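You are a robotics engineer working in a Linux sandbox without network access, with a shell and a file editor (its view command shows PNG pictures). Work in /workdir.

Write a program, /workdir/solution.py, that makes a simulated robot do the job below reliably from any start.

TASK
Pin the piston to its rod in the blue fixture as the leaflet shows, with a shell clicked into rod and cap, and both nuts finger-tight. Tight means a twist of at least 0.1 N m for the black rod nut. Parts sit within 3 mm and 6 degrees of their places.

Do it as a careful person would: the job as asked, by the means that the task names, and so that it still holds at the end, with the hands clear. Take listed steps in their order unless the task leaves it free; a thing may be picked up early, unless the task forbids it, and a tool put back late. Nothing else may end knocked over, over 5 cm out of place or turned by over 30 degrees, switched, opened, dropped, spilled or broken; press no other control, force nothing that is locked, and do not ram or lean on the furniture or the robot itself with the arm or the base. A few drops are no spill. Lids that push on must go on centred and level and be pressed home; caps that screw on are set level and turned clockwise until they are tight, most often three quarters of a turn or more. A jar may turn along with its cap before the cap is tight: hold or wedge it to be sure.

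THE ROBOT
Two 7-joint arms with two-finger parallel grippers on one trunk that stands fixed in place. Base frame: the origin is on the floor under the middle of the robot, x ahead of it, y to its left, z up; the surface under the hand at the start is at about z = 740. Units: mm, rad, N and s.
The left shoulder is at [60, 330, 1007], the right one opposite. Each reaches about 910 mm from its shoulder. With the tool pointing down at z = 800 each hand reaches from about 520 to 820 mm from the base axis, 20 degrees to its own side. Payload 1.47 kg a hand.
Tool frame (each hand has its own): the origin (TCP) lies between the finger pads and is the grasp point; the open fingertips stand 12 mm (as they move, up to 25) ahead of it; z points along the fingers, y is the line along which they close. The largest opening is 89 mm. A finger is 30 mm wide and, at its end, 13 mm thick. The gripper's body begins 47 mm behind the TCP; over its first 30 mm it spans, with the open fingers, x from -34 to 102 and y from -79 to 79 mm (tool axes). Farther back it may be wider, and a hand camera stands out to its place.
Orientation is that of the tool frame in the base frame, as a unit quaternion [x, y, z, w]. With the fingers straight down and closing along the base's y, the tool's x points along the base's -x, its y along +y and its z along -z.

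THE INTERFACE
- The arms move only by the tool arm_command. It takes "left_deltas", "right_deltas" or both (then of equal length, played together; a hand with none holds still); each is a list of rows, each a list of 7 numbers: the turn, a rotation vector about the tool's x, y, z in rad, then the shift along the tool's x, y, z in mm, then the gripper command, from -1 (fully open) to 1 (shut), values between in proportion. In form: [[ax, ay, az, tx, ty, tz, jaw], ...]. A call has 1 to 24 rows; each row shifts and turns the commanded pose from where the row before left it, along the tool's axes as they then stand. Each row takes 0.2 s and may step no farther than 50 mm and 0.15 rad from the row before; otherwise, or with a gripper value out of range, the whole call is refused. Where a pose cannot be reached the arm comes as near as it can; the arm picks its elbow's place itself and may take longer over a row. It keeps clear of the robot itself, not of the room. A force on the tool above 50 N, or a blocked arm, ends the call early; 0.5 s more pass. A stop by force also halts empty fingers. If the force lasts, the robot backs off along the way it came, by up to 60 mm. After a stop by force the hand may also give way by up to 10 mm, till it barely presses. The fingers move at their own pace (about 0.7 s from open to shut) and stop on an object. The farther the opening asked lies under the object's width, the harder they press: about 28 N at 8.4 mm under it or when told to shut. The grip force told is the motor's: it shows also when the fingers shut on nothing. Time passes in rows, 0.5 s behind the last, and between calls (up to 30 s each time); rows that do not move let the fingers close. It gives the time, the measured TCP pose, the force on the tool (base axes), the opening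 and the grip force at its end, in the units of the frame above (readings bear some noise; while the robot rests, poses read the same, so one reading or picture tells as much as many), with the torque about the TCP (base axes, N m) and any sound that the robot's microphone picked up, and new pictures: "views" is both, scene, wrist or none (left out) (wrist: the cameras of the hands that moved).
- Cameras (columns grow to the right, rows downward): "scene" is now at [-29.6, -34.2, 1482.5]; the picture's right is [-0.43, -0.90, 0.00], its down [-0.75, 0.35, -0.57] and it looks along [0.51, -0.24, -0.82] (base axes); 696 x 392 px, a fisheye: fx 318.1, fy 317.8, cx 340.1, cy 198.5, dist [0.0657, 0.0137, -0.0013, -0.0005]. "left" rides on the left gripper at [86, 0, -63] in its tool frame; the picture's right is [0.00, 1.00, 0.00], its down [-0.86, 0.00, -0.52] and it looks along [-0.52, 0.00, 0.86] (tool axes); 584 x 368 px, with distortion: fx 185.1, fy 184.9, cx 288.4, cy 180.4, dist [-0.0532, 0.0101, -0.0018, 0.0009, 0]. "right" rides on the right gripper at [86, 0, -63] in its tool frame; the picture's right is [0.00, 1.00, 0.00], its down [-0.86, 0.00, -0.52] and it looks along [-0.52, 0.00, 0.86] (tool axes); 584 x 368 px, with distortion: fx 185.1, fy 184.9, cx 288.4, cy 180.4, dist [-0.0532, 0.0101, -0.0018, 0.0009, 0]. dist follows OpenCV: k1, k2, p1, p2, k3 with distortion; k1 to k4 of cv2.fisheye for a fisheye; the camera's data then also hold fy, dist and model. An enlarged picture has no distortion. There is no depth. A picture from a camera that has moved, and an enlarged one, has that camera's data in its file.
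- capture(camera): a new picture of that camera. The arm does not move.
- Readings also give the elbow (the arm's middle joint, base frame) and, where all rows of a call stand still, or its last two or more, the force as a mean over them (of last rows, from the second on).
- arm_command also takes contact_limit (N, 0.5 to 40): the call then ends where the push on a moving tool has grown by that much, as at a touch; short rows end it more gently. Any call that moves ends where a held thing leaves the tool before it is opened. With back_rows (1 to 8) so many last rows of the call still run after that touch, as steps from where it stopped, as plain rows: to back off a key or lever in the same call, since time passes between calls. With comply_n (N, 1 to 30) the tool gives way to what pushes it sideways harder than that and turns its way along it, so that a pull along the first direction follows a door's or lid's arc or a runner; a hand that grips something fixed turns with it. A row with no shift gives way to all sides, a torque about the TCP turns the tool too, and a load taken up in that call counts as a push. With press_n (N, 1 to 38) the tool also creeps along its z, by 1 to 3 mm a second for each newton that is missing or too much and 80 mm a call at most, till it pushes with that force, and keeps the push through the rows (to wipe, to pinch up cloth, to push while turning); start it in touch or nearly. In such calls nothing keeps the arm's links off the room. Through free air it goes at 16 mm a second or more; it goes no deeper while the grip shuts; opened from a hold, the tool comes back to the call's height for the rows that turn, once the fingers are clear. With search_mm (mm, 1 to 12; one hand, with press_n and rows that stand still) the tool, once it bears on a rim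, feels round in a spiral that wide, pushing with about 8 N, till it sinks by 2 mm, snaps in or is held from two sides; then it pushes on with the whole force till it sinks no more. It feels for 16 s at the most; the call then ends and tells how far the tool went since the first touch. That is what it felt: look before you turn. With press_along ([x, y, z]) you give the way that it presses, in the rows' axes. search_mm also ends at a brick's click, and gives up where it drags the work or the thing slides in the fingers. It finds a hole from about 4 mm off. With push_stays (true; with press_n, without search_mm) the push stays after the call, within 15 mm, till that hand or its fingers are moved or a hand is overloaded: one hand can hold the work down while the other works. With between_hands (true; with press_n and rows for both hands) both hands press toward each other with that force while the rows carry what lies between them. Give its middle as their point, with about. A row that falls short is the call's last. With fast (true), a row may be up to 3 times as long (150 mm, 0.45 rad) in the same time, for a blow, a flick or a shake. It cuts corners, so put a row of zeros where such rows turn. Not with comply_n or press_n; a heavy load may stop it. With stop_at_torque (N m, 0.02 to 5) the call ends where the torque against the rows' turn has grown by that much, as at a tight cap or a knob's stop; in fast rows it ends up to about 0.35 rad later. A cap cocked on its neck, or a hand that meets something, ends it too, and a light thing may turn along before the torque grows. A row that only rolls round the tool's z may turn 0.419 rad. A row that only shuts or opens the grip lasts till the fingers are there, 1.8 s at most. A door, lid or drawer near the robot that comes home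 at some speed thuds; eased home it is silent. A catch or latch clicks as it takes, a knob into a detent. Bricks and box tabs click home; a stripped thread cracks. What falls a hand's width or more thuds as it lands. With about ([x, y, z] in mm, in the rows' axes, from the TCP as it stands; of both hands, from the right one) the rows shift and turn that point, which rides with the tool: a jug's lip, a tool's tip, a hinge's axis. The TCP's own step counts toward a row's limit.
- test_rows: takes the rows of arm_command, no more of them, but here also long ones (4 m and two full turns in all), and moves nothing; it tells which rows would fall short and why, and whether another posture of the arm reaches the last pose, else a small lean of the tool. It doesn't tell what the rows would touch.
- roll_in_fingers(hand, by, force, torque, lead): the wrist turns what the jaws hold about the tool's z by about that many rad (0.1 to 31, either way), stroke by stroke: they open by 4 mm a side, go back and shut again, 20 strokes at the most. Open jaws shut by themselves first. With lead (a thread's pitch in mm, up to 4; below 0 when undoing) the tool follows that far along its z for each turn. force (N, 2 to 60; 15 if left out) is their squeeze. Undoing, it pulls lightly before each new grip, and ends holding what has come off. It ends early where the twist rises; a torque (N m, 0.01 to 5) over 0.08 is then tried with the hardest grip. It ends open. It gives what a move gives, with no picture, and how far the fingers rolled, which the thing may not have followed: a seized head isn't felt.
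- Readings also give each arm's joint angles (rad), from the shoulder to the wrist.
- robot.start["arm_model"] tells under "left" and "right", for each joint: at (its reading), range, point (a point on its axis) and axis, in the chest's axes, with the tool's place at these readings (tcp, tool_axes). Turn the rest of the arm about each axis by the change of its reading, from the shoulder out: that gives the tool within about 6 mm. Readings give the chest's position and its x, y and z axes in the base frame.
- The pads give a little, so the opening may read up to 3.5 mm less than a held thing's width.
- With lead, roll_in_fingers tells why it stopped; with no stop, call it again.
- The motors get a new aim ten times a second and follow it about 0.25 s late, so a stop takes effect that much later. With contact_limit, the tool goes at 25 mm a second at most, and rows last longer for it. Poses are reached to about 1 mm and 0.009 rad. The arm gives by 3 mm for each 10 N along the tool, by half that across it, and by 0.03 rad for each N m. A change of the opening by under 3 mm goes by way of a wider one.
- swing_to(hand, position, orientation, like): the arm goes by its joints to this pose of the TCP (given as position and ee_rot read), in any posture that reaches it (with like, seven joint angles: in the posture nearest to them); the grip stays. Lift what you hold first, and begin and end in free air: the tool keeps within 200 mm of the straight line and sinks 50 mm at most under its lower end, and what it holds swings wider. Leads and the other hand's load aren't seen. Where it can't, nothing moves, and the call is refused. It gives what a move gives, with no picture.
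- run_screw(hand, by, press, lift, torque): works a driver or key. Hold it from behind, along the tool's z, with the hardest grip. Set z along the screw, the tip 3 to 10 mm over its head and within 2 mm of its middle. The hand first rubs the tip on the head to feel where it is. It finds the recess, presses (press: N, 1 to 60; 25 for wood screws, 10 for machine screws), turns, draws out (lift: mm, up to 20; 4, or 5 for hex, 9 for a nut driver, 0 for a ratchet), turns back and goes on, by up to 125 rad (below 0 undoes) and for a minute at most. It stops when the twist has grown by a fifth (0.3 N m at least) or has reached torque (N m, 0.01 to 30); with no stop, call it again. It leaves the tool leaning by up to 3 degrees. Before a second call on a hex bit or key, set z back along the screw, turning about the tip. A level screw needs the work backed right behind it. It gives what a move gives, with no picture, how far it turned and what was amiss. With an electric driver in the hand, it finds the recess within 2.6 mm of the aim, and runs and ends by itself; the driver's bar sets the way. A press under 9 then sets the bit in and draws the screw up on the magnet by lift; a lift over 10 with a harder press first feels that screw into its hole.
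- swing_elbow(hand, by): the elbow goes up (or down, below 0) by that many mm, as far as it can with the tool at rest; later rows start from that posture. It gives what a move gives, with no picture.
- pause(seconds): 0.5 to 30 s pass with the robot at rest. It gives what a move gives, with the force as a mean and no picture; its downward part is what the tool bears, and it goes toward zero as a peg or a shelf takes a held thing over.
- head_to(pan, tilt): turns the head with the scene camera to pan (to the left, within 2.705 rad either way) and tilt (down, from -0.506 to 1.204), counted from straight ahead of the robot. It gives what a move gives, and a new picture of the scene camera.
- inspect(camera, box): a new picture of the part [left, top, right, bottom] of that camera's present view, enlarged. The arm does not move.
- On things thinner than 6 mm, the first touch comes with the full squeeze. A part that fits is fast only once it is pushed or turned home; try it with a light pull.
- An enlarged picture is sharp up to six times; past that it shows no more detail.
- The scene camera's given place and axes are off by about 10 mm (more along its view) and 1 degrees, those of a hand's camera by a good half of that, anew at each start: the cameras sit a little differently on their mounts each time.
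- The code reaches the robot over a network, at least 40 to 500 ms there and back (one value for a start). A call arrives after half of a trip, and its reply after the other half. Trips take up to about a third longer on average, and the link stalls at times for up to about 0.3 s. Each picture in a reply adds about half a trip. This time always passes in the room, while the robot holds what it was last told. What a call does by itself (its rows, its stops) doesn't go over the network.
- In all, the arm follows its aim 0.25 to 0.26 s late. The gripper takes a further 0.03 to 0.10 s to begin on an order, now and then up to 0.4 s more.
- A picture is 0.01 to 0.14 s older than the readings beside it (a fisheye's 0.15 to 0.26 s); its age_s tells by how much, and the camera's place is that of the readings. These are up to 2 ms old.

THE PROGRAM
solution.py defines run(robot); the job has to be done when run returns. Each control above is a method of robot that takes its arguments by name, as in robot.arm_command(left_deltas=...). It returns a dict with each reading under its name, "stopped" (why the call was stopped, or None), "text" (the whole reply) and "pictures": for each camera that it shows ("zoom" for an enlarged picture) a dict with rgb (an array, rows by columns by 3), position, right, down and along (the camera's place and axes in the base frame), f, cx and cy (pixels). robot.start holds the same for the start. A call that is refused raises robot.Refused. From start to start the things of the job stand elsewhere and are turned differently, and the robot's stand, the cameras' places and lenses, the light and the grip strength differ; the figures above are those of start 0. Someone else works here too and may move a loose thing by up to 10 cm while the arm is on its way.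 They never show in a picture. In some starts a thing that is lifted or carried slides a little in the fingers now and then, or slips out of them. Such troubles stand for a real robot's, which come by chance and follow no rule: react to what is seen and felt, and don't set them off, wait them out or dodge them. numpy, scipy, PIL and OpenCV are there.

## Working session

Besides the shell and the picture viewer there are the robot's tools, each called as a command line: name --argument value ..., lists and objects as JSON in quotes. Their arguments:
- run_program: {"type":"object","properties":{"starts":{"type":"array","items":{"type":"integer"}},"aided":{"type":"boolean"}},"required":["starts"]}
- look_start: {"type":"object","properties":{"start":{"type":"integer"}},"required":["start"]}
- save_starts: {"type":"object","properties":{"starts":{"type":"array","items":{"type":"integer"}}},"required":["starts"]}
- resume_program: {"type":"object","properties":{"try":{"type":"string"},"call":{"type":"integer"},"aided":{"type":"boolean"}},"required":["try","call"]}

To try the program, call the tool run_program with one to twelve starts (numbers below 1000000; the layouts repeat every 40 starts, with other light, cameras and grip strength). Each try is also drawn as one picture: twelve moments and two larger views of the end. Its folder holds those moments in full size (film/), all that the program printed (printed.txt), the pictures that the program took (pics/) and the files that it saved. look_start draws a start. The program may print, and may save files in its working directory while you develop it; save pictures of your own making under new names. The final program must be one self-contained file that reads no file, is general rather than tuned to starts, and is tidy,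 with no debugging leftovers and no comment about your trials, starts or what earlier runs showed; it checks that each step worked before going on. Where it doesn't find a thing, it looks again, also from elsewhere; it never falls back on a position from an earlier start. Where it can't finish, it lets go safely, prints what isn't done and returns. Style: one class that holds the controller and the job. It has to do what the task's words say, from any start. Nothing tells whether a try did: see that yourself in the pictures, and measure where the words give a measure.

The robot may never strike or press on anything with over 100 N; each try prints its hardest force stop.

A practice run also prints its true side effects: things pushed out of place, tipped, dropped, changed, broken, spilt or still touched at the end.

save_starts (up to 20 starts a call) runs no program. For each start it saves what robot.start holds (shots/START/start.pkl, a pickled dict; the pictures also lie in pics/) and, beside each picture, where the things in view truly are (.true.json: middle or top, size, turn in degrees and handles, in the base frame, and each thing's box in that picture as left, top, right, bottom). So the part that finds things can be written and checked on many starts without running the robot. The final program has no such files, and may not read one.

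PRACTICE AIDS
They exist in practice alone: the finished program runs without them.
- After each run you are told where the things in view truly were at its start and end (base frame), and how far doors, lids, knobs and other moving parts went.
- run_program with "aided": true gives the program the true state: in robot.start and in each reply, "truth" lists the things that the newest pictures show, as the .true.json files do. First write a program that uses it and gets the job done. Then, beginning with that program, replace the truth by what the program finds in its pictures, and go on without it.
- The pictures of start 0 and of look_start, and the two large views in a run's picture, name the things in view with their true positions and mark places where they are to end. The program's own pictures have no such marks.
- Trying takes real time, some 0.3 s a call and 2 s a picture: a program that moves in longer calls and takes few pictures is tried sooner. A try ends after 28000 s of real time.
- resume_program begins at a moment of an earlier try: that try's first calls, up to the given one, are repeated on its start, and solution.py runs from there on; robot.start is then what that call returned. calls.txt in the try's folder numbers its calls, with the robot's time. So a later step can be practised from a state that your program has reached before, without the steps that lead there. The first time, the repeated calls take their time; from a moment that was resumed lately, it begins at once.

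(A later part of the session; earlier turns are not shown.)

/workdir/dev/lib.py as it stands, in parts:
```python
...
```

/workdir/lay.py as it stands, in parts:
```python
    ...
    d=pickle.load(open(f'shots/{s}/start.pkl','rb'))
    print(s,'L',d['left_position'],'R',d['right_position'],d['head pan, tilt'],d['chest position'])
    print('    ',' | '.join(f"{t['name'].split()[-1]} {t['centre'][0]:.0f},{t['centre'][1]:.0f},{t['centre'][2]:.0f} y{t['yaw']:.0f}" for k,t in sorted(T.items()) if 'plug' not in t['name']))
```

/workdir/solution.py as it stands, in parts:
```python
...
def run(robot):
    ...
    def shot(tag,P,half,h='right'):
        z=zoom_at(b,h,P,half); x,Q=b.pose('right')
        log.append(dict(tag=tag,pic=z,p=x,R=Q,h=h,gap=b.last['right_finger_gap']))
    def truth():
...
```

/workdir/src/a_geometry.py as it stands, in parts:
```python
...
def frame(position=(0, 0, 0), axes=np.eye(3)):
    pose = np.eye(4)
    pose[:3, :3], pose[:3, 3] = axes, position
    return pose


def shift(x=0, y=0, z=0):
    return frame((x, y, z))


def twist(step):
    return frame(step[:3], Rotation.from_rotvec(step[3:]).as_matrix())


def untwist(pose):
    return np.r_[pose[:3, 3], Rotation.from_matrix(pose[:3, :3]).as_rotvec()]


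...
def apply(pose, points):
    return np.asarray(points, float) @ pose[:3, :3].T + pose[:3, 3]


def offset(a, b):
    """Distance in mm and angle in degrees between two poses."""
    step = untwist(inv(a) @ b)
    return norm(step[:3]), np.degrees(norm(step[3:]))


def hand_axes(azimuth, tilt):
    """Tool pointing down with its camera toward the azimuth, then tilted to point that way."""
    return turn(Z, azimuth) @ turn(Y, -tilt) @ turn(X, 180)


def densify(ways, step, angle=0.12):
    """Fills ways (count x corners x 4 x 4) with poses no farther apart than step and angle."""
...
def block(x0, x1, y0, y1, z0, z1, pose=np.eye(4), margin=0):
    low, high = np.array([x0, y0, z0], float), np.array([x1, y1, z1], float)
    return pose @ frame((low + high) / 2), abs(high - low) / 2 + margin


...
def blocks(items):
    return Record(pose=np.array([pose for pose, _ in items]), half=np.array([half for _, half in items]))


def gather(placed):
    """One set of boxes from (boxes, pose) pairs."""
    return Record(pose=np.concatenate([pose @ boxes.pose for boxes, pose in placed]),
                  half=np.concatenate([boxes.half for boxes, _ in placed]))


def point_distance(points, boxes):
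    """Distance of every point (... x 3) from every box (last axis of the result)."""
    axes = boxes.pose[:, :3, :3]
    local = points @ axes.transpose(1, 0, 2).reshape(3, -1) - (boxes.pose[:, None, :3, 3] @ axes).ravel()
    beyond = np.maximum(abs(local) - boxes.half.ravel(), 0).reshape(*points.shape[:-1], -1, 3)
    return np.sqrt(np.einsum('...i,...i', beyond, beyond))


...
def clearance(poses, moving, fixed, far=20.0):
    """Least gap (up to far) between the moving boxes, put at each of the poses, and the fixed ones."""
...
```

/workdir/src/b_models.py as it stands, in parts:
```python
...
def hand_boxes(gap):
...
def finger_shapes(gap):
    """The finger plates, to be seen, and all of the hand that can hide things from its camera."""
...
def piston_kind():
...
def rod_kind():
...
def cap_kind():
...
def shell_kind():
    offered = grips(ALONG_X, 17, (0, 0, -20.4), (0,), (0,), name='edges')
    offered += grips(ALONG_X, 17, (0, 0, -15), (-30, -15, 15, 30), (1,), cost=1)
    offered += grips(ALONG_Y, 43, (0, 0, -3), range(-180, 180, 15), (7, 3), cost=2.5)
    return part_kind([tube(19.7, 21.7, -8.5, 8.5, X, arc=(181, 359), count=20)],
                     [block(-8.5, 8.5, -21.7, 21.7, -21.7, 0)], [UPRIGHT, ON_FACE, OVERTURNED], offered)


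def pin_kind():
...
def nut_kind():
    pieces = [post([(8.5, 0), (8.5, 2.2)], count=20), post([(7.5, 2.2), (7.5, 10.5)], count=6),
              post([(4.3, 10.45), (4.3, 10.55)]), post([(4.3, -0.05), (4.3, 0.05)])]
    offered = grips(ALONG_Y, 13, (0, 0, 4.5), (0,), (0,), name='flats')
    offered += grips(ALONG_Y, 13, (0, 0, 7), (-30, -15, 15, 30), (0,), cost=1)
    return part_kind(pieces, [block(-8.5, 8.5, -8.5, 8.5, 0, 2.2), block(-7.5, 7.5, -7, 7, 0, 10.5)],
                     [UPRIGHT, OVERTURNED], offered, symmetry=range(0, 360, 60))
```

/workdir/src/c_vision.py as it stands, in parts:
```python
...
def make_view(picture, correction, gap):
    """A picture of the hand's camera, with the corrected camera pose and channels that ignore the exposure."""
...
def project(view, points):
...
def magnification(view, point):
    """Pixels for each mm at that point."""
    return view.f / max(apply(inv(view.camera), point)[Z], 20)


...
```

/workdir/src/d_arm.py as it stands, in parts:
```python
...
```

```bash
    """Edge strength in twelve directions, in a picture shrunk by that factor."""
    if shrink not in view.ridges:
        small = cv2.GaussianBlur(view.channels, (0, 0), 0.5 * shrink)[::shrink, ::shrink]
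        down, right = np.gradient(small, axis=(0, 1))
        slopes = np.array([norm(np.cos(a) * right + np.sin(a) * down, axis=2) for a in np.arange(12) * np.pi / 12])
        ridges = np.maximum(slopes - 1.5 * np.roll(slopes, 6, axis=0) - 0.01, 0)
        view.ridges[shrink] = (ridges / (ridges + 0.06)).astype(np.float32)
    return view.ridges[shrink]


def slide(view, shape, pose, reach, screens=(), plane=None):
    """Slides the shape (within the plane that has this normal) to where its edges fit best. Gives pose and merit."""
    middle = apply(pose, shape.points.mean(0))
    scale = magnification(view, middle)
    shrink = max(2, int(round(0.8 * scale)))
    size = norm(np.ptp(shape.points, axis=0))
    _, pixels, normals = expected_edges(view, shape, pose, max(1.5, size / 30), screens)
    if len(pixels) < 12:
        return pose, 0.0
    ridges, span = ridge_maps(view, shrink), int(reach * scale / shrink) + 1
    columns, rows = np.round(pixels / shrink).astype(int).T
    directions = np.round(np.arctan2(normals[:, 1], normals[:, 0]) * 12 / np.pi).astype(int) % 12
    total = np.zeros((2 * span + 1, 2 * span + 1), np.float32)
    for direction, row, column in zip(directions, rows, columns):
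        top, left = max(0, span - row), max(0, span - column)
        window = ridges[direction, row - span + top:row + span + 1, column - span + left:column + span + 1]
        total[top:top + window.shape[0], left:left + window.shape[1]] += window
    row, column = np.unravel_index(total.argmax(), total.shape)
    pixel = project(view, middle) + shrink * np.array([column - span, row - span])
    eye, ray = view.camera[:3, 3], view.camera[:3, :3] @ np.r_[(pixel - view.centre) / view.f, 1]
    plane = ray if plane is None else plane
    return frame(eye + ray * ((middle - eye) @ plane) / (ray @ plane) - middle) @ pose, total.max() / len(pixels)


def fit(views, shape, pose, spread, screens=(), basis=None, reaches=(1.6, 0.9, 0.5, 0.4)):
    """Refines a pose on the edges in the views.

    spread tells how far (mm, degrees) the pose may be off along and about the axes of basis. The result holds the
    pose, the share of the expected edges that were found, how many there were, and the weight of the measurement.
    """
    middle = apply(pose, shape.points.mean(0))
    basis = frame(middle) if basis is None else basis
    prior = np.diag(1 / np.r_[spread[:3], np.radians(spread[3:])] ** 2)
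    step = np.clip(norm(np.ptp(shape.points, axis=0)) / 70, 0.5, 2)
    total, result = np.zeros(6), Record(pose=pose, share=0.0, count=0, weight=np.zeros((6, 6)))
    for reach in reaches:
        slopes, misses, strengths, limits = [], [], [], []
        for view in views:
            points, pixels, normals = expected_edges(view, shape, result.pose, step, screens(view))
            if len(points) < 12:
                continue
            scale = magnification(view, middle)
            miss, strength = nearest_edges(view, pixels, normals, max(reach * scale, 2))
            local = apply(inv(view.camera), points)
            push = np.c_[normals, -(normals * local[:, :2]).sum(1) / local[:, 2]] * view.f / local[:, 2:] / scale
            push = push @ view.camera[:3, :3].T @ basis[:3, :3]
            slopes.append(np.c_[push, np.cross(apply(inv(basis), points), push)])
            misses.append(miss / scale)
            strengths.append(strength)
            limits.append(np.full(len(miss), max(0.45, 1.3 / scale)))
        if not slopes:
            return result
        slopes, misses, strengths, limits = map(np.concatenate, (slopes, misses, strengths, limits))
        change = np.zeros(6)
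        for _ in range(5):
            trust = np.minimum(strengths / 0.06, 1) / (1 + ((misses - slopes @ change) / (reach / 2.5)) ** 2)
            weighted = slopes.T * trust * 1500 / max(len(trust), 100)
            change = np.linalg.solve(weighted @ slopes + prior, weighted @ misses - prior @ total)
        total += change
        found = (strengths > 0.02) & (abs(misses - slopes @ change) < limits)
        result = Record(pose=basis @ twist(total) @ inv(basis) @ pose, share=found.mean(), count=len(found),
                        weight=weighted @ slopes)
    return result


def find_mat(view):
    """Where the fixture stands, judged by the red mat; None if no mat shows."""
    cell, rim = 4, 8
    xs, ys = np.arange(100, 1000, cell), np.arange(-900, 300, cell)
    points = np.stack(np.broadcast_arrays(xs[:, None], ys, TABLE), -1)
    pixels = project(view, points)
    light, red, _ = np.moveaxis(sample(view.channels, pixels), -1, 0)
    votes = np.where(red > 0.4, 1, -1) * (inside(view, pixels) & (light > np.log(55)))
    mat = np.ones(((MAT[1] - MAT[0]) // cell, (MAT[3] - MAT[2]) // cell))
    pattern = np.pad(mat, rim, constant_values=-1).astype(np.float32)
    merit = cv2.matchTemplate(votes.astype(np.float32), pattern, cv2.TM_CCORR)
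    i, j = np.unravel_index(merit.argmax(), merit.shape)
    return shift(xs[i + rim] - MAT[0], ys[j + rim] - MAT[2], TABLE) if merit.max() > 0.35 * mat.size else None


def solve_camera(sightings, fingers, bench):
    """The camera's true place on the hand and the fixture's pose, from fits of the fixture and the fingers.

    Each fit is a (view, result) pair whose weight refers to the axes of the thing that was fitted.
    """
    def whitener(result, noise):
        scatter = inv(result.weight + 1e-3 * np.eye(6)) + np.diag(np.repeat(noise, 3) ** 2)
        return inv(np.linalg.cholesky(scatter))

    def errors(values):
        correction, fixture = twist(values[:6]), bench @ twist(values[6:])
        rows = [values / np.array([8, 8, 8, 0.015, 0.015, 0.015, 50, 50, 0.5, 0.001, 0.001, 0.05])]
        for pairs, noise in ((sightings, (0.5, 0.001)), (fingers, (0.15, 0.002))):
            for view, result in pairs:
                seen = view.given @ correction @ inv(view.camera) @ result.pose
                rows.append(whitener(result, noise) @ untwist(inv(view.tool if pairs is fingers else fixture) @ seen))
        return np.concatenate(rows)

    values = np.zeros(12)
    for _ in range(4):
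        now = errors(values)
        slopes = np.array([errors(values + 1e-5 * unit) - now for unit in np.eye(12)]).T / 1e-5
        values -= np.linalg.lstsq(slopes, now, rcond=None)[0]
    return twist(values[:6]), bench @ twist(values[6:]), np.sqrt(np.mean(errors(values) ** 2))
E
cat > src/d_arm.py <<'E'


# ---------------------------------------------------------------- the arm

def make_arm(start):
    model, chest = start['arm_model']['right'], frame(start['chest position'], np.array(start['chest axes']).T)
    axes = np.array(model['axis']) @ chest[:3, :3].T
    axes /= norm(axes, axis=1)[:, None]
    tool = frame(model['tcp'], Rotation.from_matrix(np.array(model['tool_axes']).T).as_matrix())
    return Record(at=np.array(model['at']), limits=np.array(model['range']), points=apply(chest, model['point']),
                  axes=axes, cross=np.cross(np.eye(3), axes[:, None]), tool=chest @ tool)


def forward(arm, joints):
    """Tool pose, joint points, joint axes and Jacobian (lengths in units of 300 mm) for each set of joint angles."""
    rotation, origin = np.tile(np.eye(3), (len(joints), 1, 1)), np.zeros((len(joints), 3))
    points, axes = np.empty((2, len(joints), 7, 3))
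    for i, (angle, cross) in enumerate(zip((joints - arm.at).T[..., None, None], arm.cross)):
        points[:, i], axes[:, i] = rotation @ arm.points[i] + origin, rotation @ arm.axes[i]
        rotation = rotation @ (np.eye(3) + np.sin(angle) * cross + (1 - np.cos(angle)) * (cross @ cross))
        origin = points[:, i] - rotation @ arm.points[i]
    tool = np.tile(np.eye(4), (len(joints), 1, 1))
    tool[:, :3, :3], tool[:, :3, 3] = rotation, origin
    tool = tool @ arm.tool
    jacobian = np.concatenate([np.cross(axes, tool[:, None, :3, 3] - points) / 300, axes], 2).swapaxes(1, 2)
    return tool, points, axes, jacobian


def pursue(arm, joints, targets, rounds):
    """Moves the joints toward the targets by the least change, as the robot does. Gives joints and the miss in mm."""
    for _ in range(rounds):
        tool, _, _, jacobian = forward(arm, joints)
        spin = Rotation.from_matrix(targets[:, :3, :3] @ tool[:, :3, :3].swapaxes(1, 2)).as_rotvec()
        error = np.c_[(targets[:, :3, 3] - tool[:, :3, 3]) / 300, spin]
        back = jacobian.swapaxes(1, 2)
        change = (back @ np.linalg.solve(jacobian @ back + 2e-4 * np.eye(6), error[..., None]))[..., 0]
        joints = joints + change * np.minimum(1, 0.5 / (abs(change).max(1, keepdims=True) + 1e-9))
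    return joints, 300 * norm(error, axis=1)


def follow(arm, joints, ways):
    """The joint angles along each of the dense ways, and whether the arm keeps to it."""
    track, kept = [], np.ones(len(joints), bool)
    for targets in ways.swapaxes(0, 1):
        joints, miss = pursue(arm, joints, targets, 2)
        track.append(joints)
        kept &= miss < 8
    return np.stack(track, 1), kept


def postures(arm, targets):
    """Several sets of joint angles for each target (elbow in five places, wrist both ways), and which reach it."""
    wrist = targets[:, :3, 3] - 250 * targets[:, :3, Z] - arm.points[0]
    seeds = np.array([(*shoulder, 1.6, *hand) for hand in ((0, 1.2, 0), (2.2, -0.6, 0), (-2.2, -0.6, 0))
                      for shoulder in ((0, 0.2, 0), (1, 0.6, -0.9), (-1, 0.6, 0.9), (-1, -0.6, 0.9), (1, -0.5, -0.9))])
    joints = (seeds + np.arctan2(wrist[:, Y], wrist[:, X])[:, None, None] * np.eye(7)[0]).reshape(-1, 7)
    targets = np.repeat(targets, len(seeds), axis=0)
    rest = forward(arm, joints)[0][:, :3, :3].swapaxes(1, 2) @ targets[:, :3, :3]
    joints[:, 6] = np.arctan2(rest[:, 1, 0] - rest[:, 0, 1], rest[:, 0, 0] + rest[:, 1, 1])
    joints, miss = pursue(arm, joints, targets, 14)
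    joints[:, ::2] = (joints[:, ::2] + np.pi) % (2 * np.pi) - np.pi
    return joints.reshape(-1, len(seeds), 7), (miss < 1).reshape(-1, len(seeds))


def strain(arm, joints, obstacles):
    """How awkward each posture is: 0 at ease, infinite at a joint's limit or where a link would touch something."""
    flat = joints.reshape(-1, 7)
    tool, points, axes, jacobian = forward(arm, flat)
    elbow, wrist, flange = points[:, 3], points[:, 4], points[:, 6]
    forearm = [wrist - back * axes[:, 4] for back in (70, 140, 210, 280)]
    links = np.stack([elbow, *forearm, wrist, flange - 97 * axes[:, 6], flange - 35 * axes[:, 6]], 1)
    room = (point_distance(links, obstacles).min(2) - (80, 65, 60, 60, 65, 70, 55, 45)).min(1)
    hand = (tool[:, None] @ np.array([[0, 0, -10, 1], [95, 0, -80, 1], [0, 55, -65, 1], [0, -55, -65, 1],
                                      [0, 0, -130, 1]])[..., None])[..., :3, 0]
    upper = np.stack([arm.points[0] + share * (points[:, 2] - arm.points[0]) for share in (0, 0.35, 0.7)], 1)
    column = np.broadcast_to(arm.points[0] - np.outer((80, 170, 260), (0, 0, 1)), upper.shape)
    for outer, inner, apart in ((hand, np.concatenate([upper, column, links[:, 1:5]], 1), 95),
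                                (links[:, 5:], np.concatenate([upper, column], 1), 135)):
        room = np.minimum(room, norm(outer[:, :, None] - inner[:, None], axis=3).min((1, 2)) - apart + 25)
    travel = np.minimum(flat - arm.limits[:, 0], arm.limits[:, 1] - flat).min(1)
    agility = np.sqrt(np.maximum(np.linalg.eigvalsh(jacobian @ jacobian.swapaxes(1, 2))[:, 0], 0))
    ease = np.array([(room - 5) / 45, (travel - 0.12) / 0.45, (agility - 0.1) / 0.15])
    cost = np.where(ease.min(0) < 0, np.inf, 3 * (np.maximum(1 - ease, 0) ** 2).sum(0))
    return cost.reshape(joints.shape[:-1])
E
cat > dev/lib.py <<'E'
import sys,glob,pickle,json,time
for f in sorted(glob.glob('/workdir/src/[a-z]_*.py')): exec(compile(open(f).read(),f,'exec'))
np.set_printoptions(precision=2,suppress=True,linewidth=190)
def truth0(s):
    T={}
    for c in ['left','right','scene']:
        for t in json.load(open(f'/workdir/shots/{s%40}/pics/000_{c}.true.json'))['things']: T[(t['name'],tuple(t['centre']))]=t
    return list(T.values())
def bench0(s):
    p=[t for t in truth0(s) if t['name']=='piston pin'][0]['centre']; return shift(p[0]+138.5,p[1]+100.5,740)
def start0(s): return pickle.load(open(f'/workdir/shots/{s}/start.pkl','rb'))
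def draw(v,items,scale=1,step=1.0,gain=1,im=None,screens=()):
    if im is None: im=cv2.resize(np.clip(v.rgb*float(gain),0,255).astype(np.uint8),None,fx=scale,fy=scale,interpolation=cv2.INTER_CUBIC)
    for k,(sh,T) in enumerate(items):
        P,u,n=expected_edges(v,sh,T,step,list(screens)+[o for j,o in enumerate(items) if j!=k])
        for x in np.round((u+.5)*scale-.5).astype(int): im[x[1],x[0]]=(0,255,0)
    return im
def save(ims,out,cols,scale=1):
    h=max(m.shape[0] for m in ims);w=max(m.shape[1] for m in ims)
    W=np.zeros((h*((len(ims)+cols-1)//cols),w*cols,3),np.uint8)
    for i,m in enumerate(ims): W[i//cols*h:i//cols*h+m.shape[0],i%cols*w:i%cols*w+m.shape[1]]=m
    if scale!=1: W=cv2.resize(W,None,fx=scale,fy=scale,interpolation=cv2.INTER_AREA)
    cv2.imwrite(out,W[...,::-1])
def deg6(T): w=untwist(T); return np.r_[w[:3],np.degrees(w[3:])]
E
cat > /tmp/t1.py <<'E'
exec(open('/workdir/dev/lib.py').read())
t=time.time()
K={n:f() for n,f in dict(piston=piston_kind,rod=rod_kind,cap=cap_kind,shell=shell_kind,pin=pin_kind,nut=nut_kind).items()}
print(time.time()-t,{n:len(k.grips) for n,k in K.items()})
for s in range(40):
    d=start0(s); out=[]
    for c in ['right','left']:
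        v=make_view(d['pictures'][c],np.eye(4),89); m=find_mat(v)
        out.append(None if m is None else (m-bench0(s))[:2,3])
    print(s,out)
d=start0(0); arm=make_arm(d)
print(forward(arm,np.array([start0(7)['right_joint angles']]))[0], start0(7)['right_position'])
T=np.array([shift(549,-271,800)@hand_axes(0,t) for t in range(-40,70,1)])
t=time.time(); q,ok=postures(arm,T); print(time.time()-t, ok.mean()); t=time.time()
c=strain(arm,q,gather([(SURROUNDINGS,bench0(0))])); print(time.time()-t); c[~ok]=np.inf
for i in range(0,110,10): print(i-40,c[i],q[i,c[i].argmin()])
E
python3 /tmp/t1.py
```

```text
1.0567586421966553 {'piston': 114, 'rod': 316, 'cap': 240, 'shell': 106, 'pin': 216, 'nut': 10}
0 [array([ 2.5, -1.5]), array([2.5, 6.5])]
1 [array([-13.5,   2.5]), array([-5.5, -5.5])]
2 [array([-3.5,  0.5]), array([8.5, 4.5])]
3 [array([-7.5, -6.5]), array([-3.5, -2.5])]
4 [array([-1.5,  3.5]), array([-5.5, 15.5])]
5 [array([ 2.5, -0.5]), array([ -9.5, -12.5])]
6 [array([-1.5,  6.5]), array([ 2.5, -1.5])]
7 [array([-5.5,  3.5]), array([2.5, 3.5])]
8 [array([-7.5,  9.5]), array([8.5, 9.5])]
9 [array([-9.5,  4.5]), array([-5.5,  4.5])]
10 [array([-3.5,  3.5]), array([-3.5,  3.5])]
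11 [array([-1.5,  7.5]), array([-9.5,  3.5])]
12 [array([6.5, 3.5]), array([-9.5, 15.5])]
13 [array([ 6.5, -4.5]), array([-9.5, 11.5])]
14 [array([4.5, 5.5]), array([ 4.5, 25.5])]
15 [array([ 2.5, -8.5]), array([6.5, 7.5])]
16 [array([-13.5,   2.5]), array([-9.5, -1.5])]
17 [array([2.5, 2.5]), array([2.5, 6.5])]
18 [array([-5.5,  3.5]), array([2.5, 3.5])]
19 [array([-1.5, -8.5]), array([-1.5,  3.5])]
20 [array([-5.5,  3.5]), array([-9.5,  3.5])]
21 [array([ 6.5, -5.5]), array([-9.5, 14.5])]
22 [array([4.5, 3.5]), array([ 0.5, -0.5])]
23 [array([-5.5,  5.5]), array([-1.5, 17.5])]
24 [array([-9.5, -1.5]), array([ 6.5, 10.5])]
25 [array([-9.5,  3.5]), array([2.5, 3.5])]
26 [array([ 6.5, 11.5]), array([-1.5, -4.5])]
27 [array([-1.5,  2.5]), array([6.5, 6.5])]
28 [array([-5.5,  7.5]), array([6.5, 3.5])]
29 [array([-1.5,  1.5]), array([2.5, 1.5])]
30 [array([-11.5,  -2.5]), array([0.5, 5.5])]
31 [array([ 2.5, -2.5]), array([-1.5, -2.5])]
32 [array([-13.5,  -0.5]), array([-1.5,  3.5])]
33 [array([0.5, 1.5]), array([-3.5, 13.5])]
34 [array([2.5, 6.5]), array([-5.5, 14.5])]
35 [array([2.5, 2.5]), array([2.5, 2.5])]
36 [array([ 4.5, -0.5]), array([ 0.5, -8.5])]
37 [array([ 2.5, -0.5]), array([6.5, 3.5])]
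38 [array([-3.5,  3.5]), array([-7.5, -0.5])]
39 [array([-7.5,  0.5]), array([-7.5, -7.5])]
[[[  -1.      0.      0.    395.46]
  [   0.      1.     -0.   -415.01]
  [  -0.     -0.     -1.   1077.64]
  [   0.      0.      0.      1.  ]]] [394.9, -415.3, 1078.0]
0.282761812210083 0.8818181818181818
0.02883124351501465
-40 [1.79 1.79 1.79 1.88 2.85  inf  inf  inf  inf  inf  inf  inf  inf  inf  inf] [-0.31  1.    0.66  1.23 -0.36  1.76  0.35]
-30 [0.   0.   0.11 1.36 0.    inf  inf  inf  inf  inf  inf  inf  inf  inf  inf] [0.09 0.7  0.01 1.52 0.04 1.44 0.08]
-20 [0.   0.   0.23 2.63 0.    inf  inf  inf  inf  inf  inf  inf  inf  inf  inf] [0.1  0.55 0.01 1.75 0.03 1.19 0.09]
-10 [0.   0.   0.16 1.5  0.    inf  inf 1.24 1.81 2.3   inf 1.65  inf 0.96 1.76] [0.11 0.42 0.   1.96 0.02 0.93 0.1 ]
0 [0.   0.   0.   0.43 0.    inf  inf 0.   0.33 2.15  inf 0.81  inf 0.25 0.57] [ 0.12  0.33 -0.    2.15 -0.    0.67  0.12]
10 [0.   0.   0.   0.04 0.   2.46  inf 0.   0.51 2.66  inf 0.28 2.85 0.15 0.28] [ 0.13  0.26 -0.01  2.32 -0.05  0.4   0.17]
20 [1.29 1.2  1.3  1.04 1.17 1.21  inf 0.08 0.05  inf  inf 0.01  inf 0.26 0.01] [ 0.74  0.6  -0.86  1.96 -2.25 -0.56  2.47]
30 [2.01 2.01 2.11  inf 2.15  inf  inf  inf  inf  inf 2.65  inf  inf 1.81 2.94] [-0.74  0.36  0.73  2.36 -1.7   0.19  1.55]
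40 [0.3  0.03 0.32 0.1  0.13 0.35 0.    inf 0.13 4.1  1.56  inf  inf 1.54  inf] [ 1.53  0.82 -1.22  2.4   2.24  0.42 -1.48]
50 [0.08 0.07 0.03 0.1  0.11 0.1  0.1   inf 0.67 1.23 0.03  inf  inf  inf 3.28] [-0.38  0.6   0.67  2.63  0.46 -0.98 -0.44]
60 [0.31 0.07 1.   0.08 0.1  0.13 2.35  inf  inf 2.26 0.53  inf  inf  inf  inf] [ 1.22  1.15 -1.06  2.66 -0.12 -1.15  1.08]
```

```bash
cd /workdir && python3 - <<'E'
s=open('src/d_arm.py').read()
a=s.index('def strain(')
s=s[:a]+'''def ease(arm, joints, obstacles):
    """Room for the links, travel left in the joints and agility, each 0 where it runs out and 1 where it is ample."""
    flat = joints.reshape(-1, 7)
    tool, points, axes, jacobian = forward(arm, flat)
    elbow, wrist, flange = points[:, 3], points[:, 4], points[:, 6]
    forearm = [wrist - back * axes[:, 4] for back in (70, 140, 210, 280)]
    links = np.stack([elbow, *forearm, wrist, flange - 97 * axes[:, 6], flange - 35 * axes[:, 6]], 1)
    room = (point_distance(links, obstacles).min(2) - (80, 65, 60, 60, 65, 70, 55, 45)).min(1)
    hand = (tool[:, None] @ np.array([[0, 0, -10, 1], [95, 0, -80, 1], [0, 55, -65, 1], [0, -55, -65, 1],
                                      [0, 0, -130, 1]])[..., None])[..., :3, 0]
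    upper = np.stack([arm.points[0] + share * (points[:, 2] - arm.points[0]) for share in (0, 0.35, 0.7)], 1)
    column = np.broadcast_to(arm.points[0] - np.outer((80, 170, 260), (0, 0, 1)), upper.shape)
    for outer, inner, apart in ((hand, np.concatenate([upper, column, links[:, 1:5]], 1), 85),
                                (links[:, 5:], np.concatenate([upper, column], 1), 120)):
        room = np.minimum(room, norm(outer[:, :, None] - inner[:, None], axis=3).min((1, 2)) - apart)
    travel = np.minimum(flat - arm.limits[:, 0], arm.limits[:, 1] - flat).min(1)
    agility = np.sqrt(np.maximum(np.linalg.eigvalsh(jacobian @ jacobian.swapaxes(1, 2))[:, 0], 0))
    return np.array([(room - 5) / 45, (travel - 0.12) / 0.45, (agility - 0.08) / 0.15]).reshape(3, *joints.shape[:-1])


def strain(arm, joints, obstacles):
    """How awkward each posture is; infinite where it must not be used."""
    margins = ease(arm, joints, obstacles)
    return np.where(margins.min(0) < 0, np.inf, 3 * (np.maximum(1 - margins, 0) ** 2).sum(0))


def best_postures(arm, ways, obstacles, near):
    """For each way, the cost of the easiest posture in which the arm can follow it, and its first joint angles."""
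    joints, reached = postures(arm, ways[:, -1])
    cost = np.where(reached, strain(arm, joints, obstacles), np.inf)
    way, seed = np.nonzero(np.isfinite(cost))
    if len(way):
        track, kept = follow(arm, joints[way, seed], densify(ways[:, ::-1], 30)[way])
        joints[way, seed] = track[:, -1]
        cost[way, seed] = np.where(kept, strain(arm, track, obstacles).max(1), np.inf)
    cost += 0.15 * norm(joints - near, axis=2) + 0.25 * abs(joints[..., 4])
    best = np.arange(len(ways)), cost.argmin(1)
    return cost[best], joints[best]


def swing_pieces(arm, start, end):
    """Splits a move by the joints into pieces short enough to stay near their chords; gives the ends of these."""
    for count in range(1, 6):
        joints = np.linspace(start, end, 8 * count + 1)
        places = forward(arm, joints)[0][:, :3, 3]
        pieces = [places[8 * i:8 * i + 9] for i in range(count)]
        if all(norm(p - np.linspace(p[0], p[-1], 9), axis=1).max() < 120 and p[:, Z].min() > p[::8, Z].min() - 30
               for p in pieces):
            break
    return joints[8::8]
'''
open('src/d_arm.py','w').write(s)
E
cat > src/e_job.py <<'E'


# ---------------------------------------------------------------- the job

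PARKED = shift(380, 380, 1100)
ROBOT_ITSELF = blocks([block(-90, 40, -50, 50, 700, 1600), block(-100, 500, 250, 480, 1050, 1450),
                       block(-50, 150, 240, 420, 700, 1300), block(-100, 160, -500, 500, 600, 740)])
EASY_POSTURE = np.array([0, 0, 0, 1.7, 0, 1.4, 0])


class PistonJob:
    """Drives the right arm through the leaflet's steps. A step that goes wrong raises RuntimeError."""

    def __init__(self, robot):
        self.robot, self.reply = robot, robot.start
        self.arm = make_arm(robot.start)
        self.lens = robot.start['pictures']['right']
        self.correction = np.eye(4)     # from the camera's given pose to its true one
        self.bias = np.eye(4)           # from the tool's reading to its pose in the last picture
        self.bench = None               # pose of the fixture
        self.jaw = -1.0
        self.held = None
        kinds = dict(piston=piston_kind(), rod=rod_kind(), pin=pin_kind(), cap=cap_kind(), shell=shell_kind(),
                     nut=nut_kind())
        self.parts = [Record(name=name, kind=kinds[name], pose=None, in_hand=None, seated=False)
                      for name in ('piston', 'rod', 'cap', 'pin', 'shell', 'shell', 'nut', 'nut')]

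    # ------------------------------------------------------------ controller

    def call(self, control, **arguments):
        try:
            reply = getattr(self.robot, control)(**arguments)
        except self.robot.Refused as refusal:
            raise RuntimeError(f'{control} was refused: {refusal}') from None
        self.reply = {**self.reply, **reply}
        return reply

    def reading(self, hand='right'):
        return frame(self.reply[f'{hand}_position'], Rotation.from_quat(self.reply[f'{hand}_ee_rot']).as_matrix())

    def tool(self):
        reading = self.reading()
        return frame(reading[:3, 3] + self.bias[:3, 3], self.bias[:3, :3] @ reading[:3, :3])

    def joints(self):
        return np.array(self.reply['right_joint angles'])

    def gap(self):
        return float(np.clip(self.reply['right_finger_gap'], 0, WIDEST))

    @staticmethod
    def rows(corners, step, jaw):
        poses = densify(np.array([corners]), step, 0.13)[0]
        return [[*np.roll(untwist(inv(a) @ b), 3).tolist(), jaw] for a, b in zip(poses, poses[1:])]

    def send(self, rows, hand='right', **options):
        """Plays rows; tells why they were stopped, if they were."""
        for first in range(0, len(rows), 24):
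            stopped = self.call('arm_command', **{f'{hand}_deltas': rows[first:first + 24]}, **options)['stopped']
            if stopped:
                return stopped
        return None

    def move(self, *corners, step=40, **options):
        """Goes straight from corner to corner and makes sure of arriving."""
        for attempt in range(2):
            stopped = self.send(self.rows([self.tool(), *corners], step, self.jaw), **options)
            distance, angle = offset(self.tool(), corners[-1])
            if stopped or distance > 25:
                raise RuntimeError(f'a move ended {distance:.0f} mm short: {stopped}')
            if distance < 5 and angle < 2:
                return
            corners = corners[-1:]
        raise RuntimeError('the arm does not reach its aim')

    def settle(self, target):
        """Takes out what the arm lags behind a target in free air."""
        for _ in range(3):
            distance, angle = offset(self.tool(), target)
            if distance < 0.35 and angle < 0.2:
                break
            self.move(target, step=10)

    def set_gap(self, gap):
        self.jaw = float(np.clip(1 - 2 * gap / WIDEST, -1, 1))
        self.send([[0, 0, 0, 0, 0, 0, self.jaw]])

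    def swing(self, target, joints):
        position, axes = target[:3, 3] - self.bias[:3, 3], self.bias[:3, :3].T @ target[:3, :3]
        stopped = self.call('swing_to', hand='right', position=position.tolist(), like=joints.tolist(),
                            orientation=Rotation.from_matrix(axes).as_quat().tolist())['stopped']
        if stopped:
            raise RuntimeError(f'a swing was stopped: {stopped}')

    # ------------------------------------------------------------ finding a way

    def obstacles(self, without=()):
        """All that the hand must keep clear of; while a part is missing, that is everything low on the table."""
        placed = [(SURROUNDINGS, self.bench), (FIXTURE.boxes, self.bench), (PIN_HOLDER.boxes, self.bench @ HOLDER),
                  (ROBOT_ITSELF, np.eye(4))]
        for part in self.parts:
            if part is not self.held and not any(part is other for other in without):
                placed.append((blocks([block(-290, 125, -245, 320, 0, 55)]), self.bench) if part.pose is None
                              else (part.kind.boxes, part.pose))
        return gather(placed)

    def hand_and_load(self):
        load = [(self.held.kind.boxes, self.held.in_hand)] if self.held else []
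        return gather([(hand_boxes(round(self.gap())), np.eye(4)), *load])

    def route(self, start, end):
        """A clear way between two (pose, joints) pairs: up, across by rows or by the joints, and down."""
        moving, fixed = self.hand_and_load(), self.obstacles()
        ends, joints = np.array([start[0], end[0]]), np.array([start[1], end[1]])
        least = np.minimum(clearance(ends, moving, fixed) - 1, 3)[:, None]
        lowest = ends[:, Z, 3].min()
        for level in [lowest, *(z for z in TABLE + np.array([110, 160, 210, 260, 320, 380]) if z > lowest)]:
            tops = ends.copy()
            tops[:, Z, 3] = np.maximum(ends[:, Z, 3], level)
            rises = densify(np.stack([ends, tops], 1), 12)
            track, kept = follow(self.arm, joints, rises)
            margins = ease(self.arm, track, fixed)
            if (not kept.all() or (margins < np.minimum(margins[..., :1], 0) - 0.1).any()
                    or (clearance(rises, moving, fixed) < least).any()):
                continue
            across = densify(tops[None], 15, 0.06)
            if clearance(across, moving, fixed).min() > 12:
                straight, kept = follow(self.arm, track[:1, -1], across)
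                if (kept[0] and np.isfinite(strain(self.arm, straight, fixed)).all()
                        and abs(straight[0, -1] - track[1, -1]).max() < 0.2):
                    return Record(tops=tops, swings=[])
            swung = np.linspace(track[0, -1], track[1, -1], 60)
            if (clearance(forward(self.arm, swung)[0], moving, fixed).min() > 15
                    and ease(self.arm, swung, fixed)[0].min() > min(margins[0].min(), 0) - 0.1):
                return Record(tops=tops, swings=swing_pieces(self.arm, swung[0], swung[-1]))
        return None

    def travel(self, target, joints):
        """Brings the hand through free air to the target, arriving in the given posture."""
        here, there = (self.tool(), self.joints()), (target, joints)
        legs = [(self.route(here, there), target)]
        for between in (EASY_POSTURE, (here[1] + joints) / 2 * (0, 0, 0, 0, 1, 0, 1) + (0.3, -0.3, 0, 1.7, 0, 0.8, 0)):
            if not all(leg for leg, _ in legs):
                via = (forward(self.arm, between[None])[0][0], between)
                legs = [(self.route(here, via), via[0]), (self.route(via, there), target)]
        if not all(leg for leg, _ in legs):
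            raise RuntimeError('no clear way leads there')
        for leg, end in legs:
            if not len(leg.swings):
                self.move(*leg.tops, end)
                continue
            if offset(self.tool(), leg.tops[0])[0] > 4:
                self.move(leg.tops[0])
            for pose, like in zip([*forward(self.arm, leg.swings)[0][:-1], leg.tops[1]], leg.swings):
                self.swing(pose, like)
            if offset(self.tool(), end)[0] > 4:
                self.move(end)

    # ------------------------------------------------------------ looking

    def take(self, reply, camera):
        view = make_view(reply['pictures'][camera], self.correction, self.gap())
        reading = self.reading()
        self.bias = frame(view.tool[:3, 3] - reading[:3, 3], view.tool[:3, :3] @ reading[:3, :3].T)
        return view

    def look(self, points, margin=8):
        """An enlarged picture that holds the points, with so many mm around them."""
        lens = self.lens
        wide = Record(camera=self.tool() @ CAMERA @ self.correction, f=lens['f'], centre=(lens['cx'], lens['cy']),
                      bend=lens['dist'])
        pixels, size = project(wide, points), np.array(lens['rgb'].shape[1::-1])
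        half = np.maximum(np.ptp(pixels, axis=0) / 2 + margin * magnification(wide, np.mean(points, 0)), size / 14)
        half = np.minimum(half, size / 2 - 1)
        middle = np.clip((pixels.min(0) + pixels.max(0)) / 2, half, size - 1 - half)
        box = np.r_[middle - half, middle + half].round().astype(int).tolist()
        return self.take(self.call('inspect', camera='right', box=box), 'zoom')

    def face(self, point, stances):
        """Points the camera at a place from the first easy one of the (azimuth, tilt, distance) stances."""
        poses = np.array([frame(point, (hand_axes(azimuth, tilt) @ CAMERA)[:3, :3]) @ shift(z=-distance) @ inv(CAMERA)
                          for azimuth, tilt, distance in stances])
        fixed = self.obstacles()
        cost, joints = best_postures(self.arm, poses[:, None], fixed, self.joints())
        cost += 0.3 * np.arange(len(poses))
        cost[clearance(poses, self.hand_and_load(), fixed) < 19] = np.inf
        if np.isfinite(cost.min()):
            self.travel(poses[cost.argmin()], joints[cost.argmin()])
        return np.isfinite(cost.min())

    def screens(self, view, without=()):
        """What may hide a part in this view."""
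        things = [(finger_shapes(view.gap).whole, view.tool), (FIXTURE.shape, self.bench),
                  (PIN_HOLDER.shape, self.bench @ HOLDER)]
        for part in self.parts:
            pose = view.tool @ part.in_hand if part is self.held else part.pose
            if pose is not None and not any(part is other for other in without):
                things.append((part.kind.shape, pose))
        return things

    # ------------------------------------------------------------ getting ready

    def park_left_arm(self):
        start = self.reading('left')
        for _ in range(2):
            self.send(self.rows([self.reading('left'), frame(PARKED[:3, 3], start[:3, :3])], 45, -1.0), hand='left')
            if self.reading('left')[Y, 3] > PARKED[Y, 3] - 30:
                return
        raise RuntimeError('the left arm does not get out of the way')

    def find_bench(self):
        view = make_view(self.lens, self.correction, WIDEST)
        for x, y in ((0, 0), (60, 60), (-60, 60), (0, 60)):
            if x or y:
                self.move(shift(x, y) @ self.tool())
                view = self.take(self.call('capture', camera='right'), 'right')
            self.bench = find_mat(view)
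            if self.bench is not None:
                return
        raise RuntimeError('the mat with the fixture is not to be seen')

    def sight_fixture(self):
        """Fits the fixture, wherever the camera's error puts it in the picture."""
        view = self.look(apply(self.bench, FIXTURE.shape.points), margin=22)
        screens = [(finger_shapes(view.gap).whole, view.tool)]
        pose, _ = slide(view, FIXTURE.shape, self.bench, 35, screens)
        result = fit([view], FIXTURE.shape, pose, (15, 15, 15, 2, 2, 2), lambda _: screens, basis=pose,
                     reaches=(5, 3.5, 2.5, 1.6, 1, 0.7))
        return view, result

    def sight_fingers(self):
        shapes = finger_shapes(round(self.gap(), 1))
        view = self.look(apply(self.tool(), shapes.plates.points), margin=4)
        pose = view.camera @ inv(CAMERA @ self.correction)
        pose, _ = slide(view, shapes.plates, pose, 4, [(shapes.links, pose)])
        return view, fit([view], shapes.plates, pose, (3, 3, 3, 0.3, 0.3, 0.3), lambda _: [(shapes.links, pose)],
                         basis=pose, reaches=(1.2, 0.8, 0.5, 0.4))

    def calibrate(self):
        """Finds the fixture and the camera's true place on the hand."""
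        sightings, fingers, misfit = [], [], np.inf
        for azimuth, tilt in ((0, 45), (-60, 45), (-90, 15), (60, 15), (0, 5), (-30, 25), (30, 35), (-60, 0)):
            stances = [(azimuth * share, tilt + more, distance) for share in (1, 0.7) for more in (0, -10, 10)
                       for distance in (260, 310)]
            if not self.face(apply(self.bench, (0, 0, 70)), stances):
                continue
            view, result = self.sight_fixture()
            if result.share > 0.5:
                sightings.append((view, result))
                self.correction, self.bench, misfit = solve_camera(sightings, fingers, self.bench)
            if len(sightings) >= 5 and misfit < 2:
                break
        else:
            raise RuntimeError('the fixture cannot be measured')
        for y in (40, 110, -30):
            self.face(apply(self.bench, (-110, y, 0)), [(0, 25, 230), (0, 10, 230), (-40, 20, 230)])
            for gap in (WIDEST, 30):
                self.set_gap(gap)
                view, result = self.sight_fingers()
                if result.share > 0.5:
                    fingers.append((view, result))
            self.set_gap(WIDEST)
            if fingers:
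                break
        self.correction, self.bench, _ = solve_camera(sightings, fingers, self.bench)

    def overview(self, x=-70, y=30):
        """Four enlarged pictures that cover the mat and its margins, taken from high above this place."""
        stances = [(0, tilt, distance) for distance in (450, 410, 370) for tilt in (15, 5)]
        if not self.face(apply(self.bench, (x - 120, y, 0)), stances):
            raise RuntimeError('the mat cannot be overlooked')
        return [self.look(apply(self.bench, [(a, b, 0) for a in xs for b in ys]), margin=0)
                for xs in ((-290, -60), (-110, 125)) for ys in ((-215, 80), (20, 320))]
E
cat > dev/harness.py <<'E'


# ================================================================ DEV HARNESS
import pickle, time, base64, zlib, traceback
np.set_printoptions(precision=2, suppress=True, linewidth=200)
def d6(T):
    w = untwist(T); return np.r_[w[:3], np.degrees(w[3:])]
class Dev(PistonJob):
    ncall = 0
    log = []
    quiet = False
    def call(self, control, **a):
        t0 = time.process_time()
        try:
            r = super().call(control, **a)
        except RuntimeError as e:
            print('   REFUSED', control, e); raise
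        self.ncall += 1
        if 'truth' in r: self.truth = r['truth']
        if control in ('inspect', 'capture'):
            pic = r['pictures']['zoom' if control == 'inspect' else a['camera']]
            self.log.append(dict(n=self.ncall, pic={k: v for k, v in pic.items() if k != 'rgb'}, gap=self.gap(), tag=getattr(self, 'tag', ''), truth=r.get('truth'),
                                 correction=self.correction, bench=self.bench, reading=self.reading(), q=self.joints(),
                                 parts=[(p.name, p.pose, p.in_hand if p is self.held else None, p.seated) for p in self.parts]))
            print(f'  [{self.ncall}] {control} {getattr(self, "tag", "")}')
        else:
            rows = a.get('right_deltas') or a.get('left_deltas') or []
            o = {k: v for k, v in a.items() if 'deltas' not in k and k not in ('hand', 'position', 'orientation', 'like')}
            T = self.tool() if self.bench is None else inv(self.bench) @ self.tool()
            extra = ''
            if control == 'swing_to': extra = f"dq {abs(self.joints() - a['like']).max():.2f} q {self.joints()}"
            txt = r.get('text', '')
            notes = [l for l in txt.split('\n') if l and not l.startswith(('time', 'left_', 'right_', 'chest', 'head'))]
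            print(f"  [{self.ncall}] t{r['time']:.0f} {control[:5]} n{len(rows)} {o or ''} at {T[:3, 3]} F{np.array(r['right_force'])} M{np.array(r['right_torque'])} gap {r['right_finger_gap']} {extra} {' | '.join(notes)[:400]}")
        return r
    def dump(self):
        pickle.dump(self.log, open('log.pkl', 'wb'))
E
cat > dev/build.py <<'E'
import sys,glob
src=''.join(open(f).read() for f in sorted(glob.glob('/workdir/src/[a-y]_*.py')))
if len(sys.argv)>1:
    src+=open('/workdir/dev/harness.py').read()+open(sys.argv[1]).read()
else:
    src+=open('/workdir/src/z_run.py').read()
open('/workdir/solution.py','w').write(src)
compile(src,'solution.py','exec'); print(src.count('\n'),'lines')
E
cat > dev/fake.py <<'E'
exec(open('/workdir/dev/lib.py').read())
class Fake:
    class Refused(Exception): pass
    def __init__(s,n):
        s.start=start0(n); s.arm=make_arm(s.start); s.q=np.array(s.start['right_joint angles']); s.r=dict(s.start); s.t=0; s.gap=89.; s.width=None; s.n=0; s.trace=[]
    def rep(s,**k):
        T=forward(s.arm,s.q[None])[0][0]; s.n+=1; s.t+=.8
        s.r.update({'right_position':T[:3,3].tolist(),'right_ee_rot':Rotation.from_matrix(T[:3,:3]).as_quat().tolist(),'right_joint angles':s.q.tolist(),'right_finger_gap':s.gap,'time':s.t,'stopped':None,'text':''}); return dict(s.r,**k)
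    def arm_command(s,right_deltas=None,left_deltas=None,**k):
        if left_deltas: s.r['left_position']=[380,380,1100]; return s.rep()
        T=forward(s.arm,s.q[None])[0][0]
        for r in right_deltas:
            assert norm(r[:3])<=.15 and norm(r[3:6])<=50
            T=T@twist(np.r_[r[3:6],r[:3]]); q,m=pursue(s.arm,s.q[None],T[None],4); s.q=np.clip(q[0],s.arm.limits[:,0],s.arm.limits[:,1]); s.t+=.2
            s.gap=max(44.5*(1-r[6]),s.width or 0); s.trace.append(s.q)
        return s.rep()
    def swing_to(s,hand,position,orientation,like):
        T=frame(position,Rotation.from_quat(orientation).as_matrix()); q,m=pursue(s.arm,np.array([like]),T[None],10); assert m[0]<1
        s.t+=1+abs(q[0]-s.q).max(); s.trace+=list(np.linspace(s.q,q[0],10)); s.q=q[0]; return s.rep()
E
cat > /tmp/t2.py <<'E'
exec(open('/workdir/dev/fake.py').read())
class J(PistonJob):
    def look(s,*a,**k): return None
    def sight_fixture(s): s.seen.append(np.round(d(s),0)); return None,Record(share=1)
    def sight_fingers(s): return None,Record(share=1)
    def swing(s,T,q): s.sw+=1; super().swing(T,q)
def d(s): return (inv(s.bench)@s.tool())[:3,3]
def solve_camera(a,b,bench): return np.eye(4),bench,0
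seen=set()
for n in range(40):
    b=bench0(n); key=tuple(np.round(b[:2,3]/50))
    r=Fake(n); j=J(r); j.seen=[]; j.sw=0; j.bench=b; t=time.time()
    j.calibrate(); j.overview()
    if key not in seen: print(n,b[:2,3],r.n,j.sw,round(r.t),round(time.time()-t,1),*j.seen,d(j),r.q)
    seen.add(key)
E
python3 /tmp/t2.py
```

```text
0 [ 548.5 -270.5] 11 4 27 0.9 [-51.  -0. 229.] [-39.  68. 217.] [ -0.  -6. 237.] [  3.   5. 237.] [ 35.  -0. 233.] [-130.98   30.    348.96] [ 0.2  -0.58  0.07  2.3  -0.03  1.18  0.27]
2 [ 598.5 -320.5] 10 3 28 0.8 [-90.  -0. 266.] [-39.  68. 217.] [  0.  -6. 237.] [  3.   5. 237.] [ 35.  -0. 233.] [-130.98   30.    348.96] [-0.71 -0.58  0.62  2.18  0.38  1.2  -0.22]
6 [ 648.5 -270.5] 11 4 28 0.9 [-90.   0. 266.] [-39.  68. 217.] [  0.  -6. 237.] [  3.   5. 237.] [ 35.  -0. 233.] [-130.98   30.    348.96] [ 0.34 -0.25 -0.11  2.03 -0.1   1.11  0.27]
9 [ 648.5 -320.5] 12 5 29 1.3 [-90.  -0. 266.] [-39.  68. 217.] [  0.  -6. 237.] [  3.   5. 237.] [ 35.  -0. 233.] [-130.98   30.    348.96] [ 0.22 -0.28 -0.11  2.05 -0.07  1.1   0.14]
10 [ 698.5 -271.5] 14 8 32 1.4 [-55.   0. 278.] [-39.  68. 217.] [ -0.  -6. 237.] [  3.   5. 237.] [ 35.   0. 233.] [-130.98   30.    348.96] [ 0.2  -0.08 -0.01  1.86 -0.06  1.11  0.21]
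11 [ 648.5 -371.5] 12 4 27 1.0 [-90.  -0. 266.] [-39.  68. 217.] [  0.  -6. 237.] [  3.   5. 237.] [ 35.   0. 233.] [-130.98   30.    348.96] [ 0.11 -0.28 -0.12  2.06 -0.04  1.1   0.  ]
14 [ 598.5 -421.5] 10 5 28 0.9 [-78.   0. 217.] [-39.  68. 217.] [  0.  -6. 237.] [  3.   5. 237.] [ 35.   0. 233.] [-130.98   30.    348.96] [-0.16 -0.43 -0.01  2.19  0.04  1.13 -0.18]
22 [ 598.5 -271.5] 10 3 28 1.2 [-90.   0. 266.] [-39.  68. 217.] [  0.  -6. 237.] [  3.   5. 237.] [ 35.  -0. 233.] [-130.98   30.    348.96] [-0.63 -0.56  0.67  2.16  0.36  1.19 -0.09]
32 [ 548.5 -371.5] 12 7 32 1.2 [-90.   0. 266.] [-39.  68. 217.] [  0.  -6. 237.] [  3.   5. 237.] [ 35.   0. 233.] [-130.98   30.    348.96] [-0.05 -0.63  0.01  2.33  0.02  1.18 -0.05]
```

```bash
cd /workdir
cat > dev/t_collect.py <<'E'
def run(robot):
    j = Dev(robot); t0 = time.time(); print('wall clock', time.strftime('%H:%M:%S'))
    try:
        j.find_bench(); print('mat', j.bench[:3, 3])
        j.park_left_arm()
        sf, sg = j.sight_fixture, j.sight_fingers
        def a():
            j.tag = 'fix'; v, r = sf(); print('share', r.share, r.count, d6(inv(j.bench) @ r.pose)); return v, r
        def b():
            j.tag = 'fingers'; v, r = sg(); print('share', r.share, r.count, d6(inv(v.tool) @ r.pose)); return v, r
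        j.sight_fixture, j.sight_fingers = a, b
        j.calibrate(); print('correction', d6(j.correction), 'bench', d6(j.bench))
        j.tag = 'over'; j.overview()
        print(j.truth)
        if abs(j.bench[0, 3] - 548.5) < 10 and abs(j.bench[1, 3] + 270.5) < 10:
            T = j.bench @ shift(-60, -170, 220) @ hand_axes(-90, 60)
            c, q = best_postures(j.arm, np.array([[T, shift(y=-40) @ T]]), j.obstacles(), j.joints()); print(c, q)
            if np.isfinite(c[0]):
                j.travel(T, q[0]); j.set_gap(0); j.tag = 'wall'; j.look(apply(j.tool(), [(0, 0, 30)]), 40)
                print(j.send(j.rows([j.tool(), shift(y=-120) @ j.tool()], 2, j.jaw), contact_limit=3))
                print('tip', apply(inv(j.bench) @ j.tool(), [(15, 0, 23.2)]))
                j.move(T)
    except Exception:
        traceback.print_exc(); print(traceback.format_exc())
    j.dump(); print('wall', time.time() - t0, 'cpu', time.process_time(), time.strftime('%H:%M:%S'))
E
python3 dev/build.py dev/t_collect.py
```

```text
1046 lines
```

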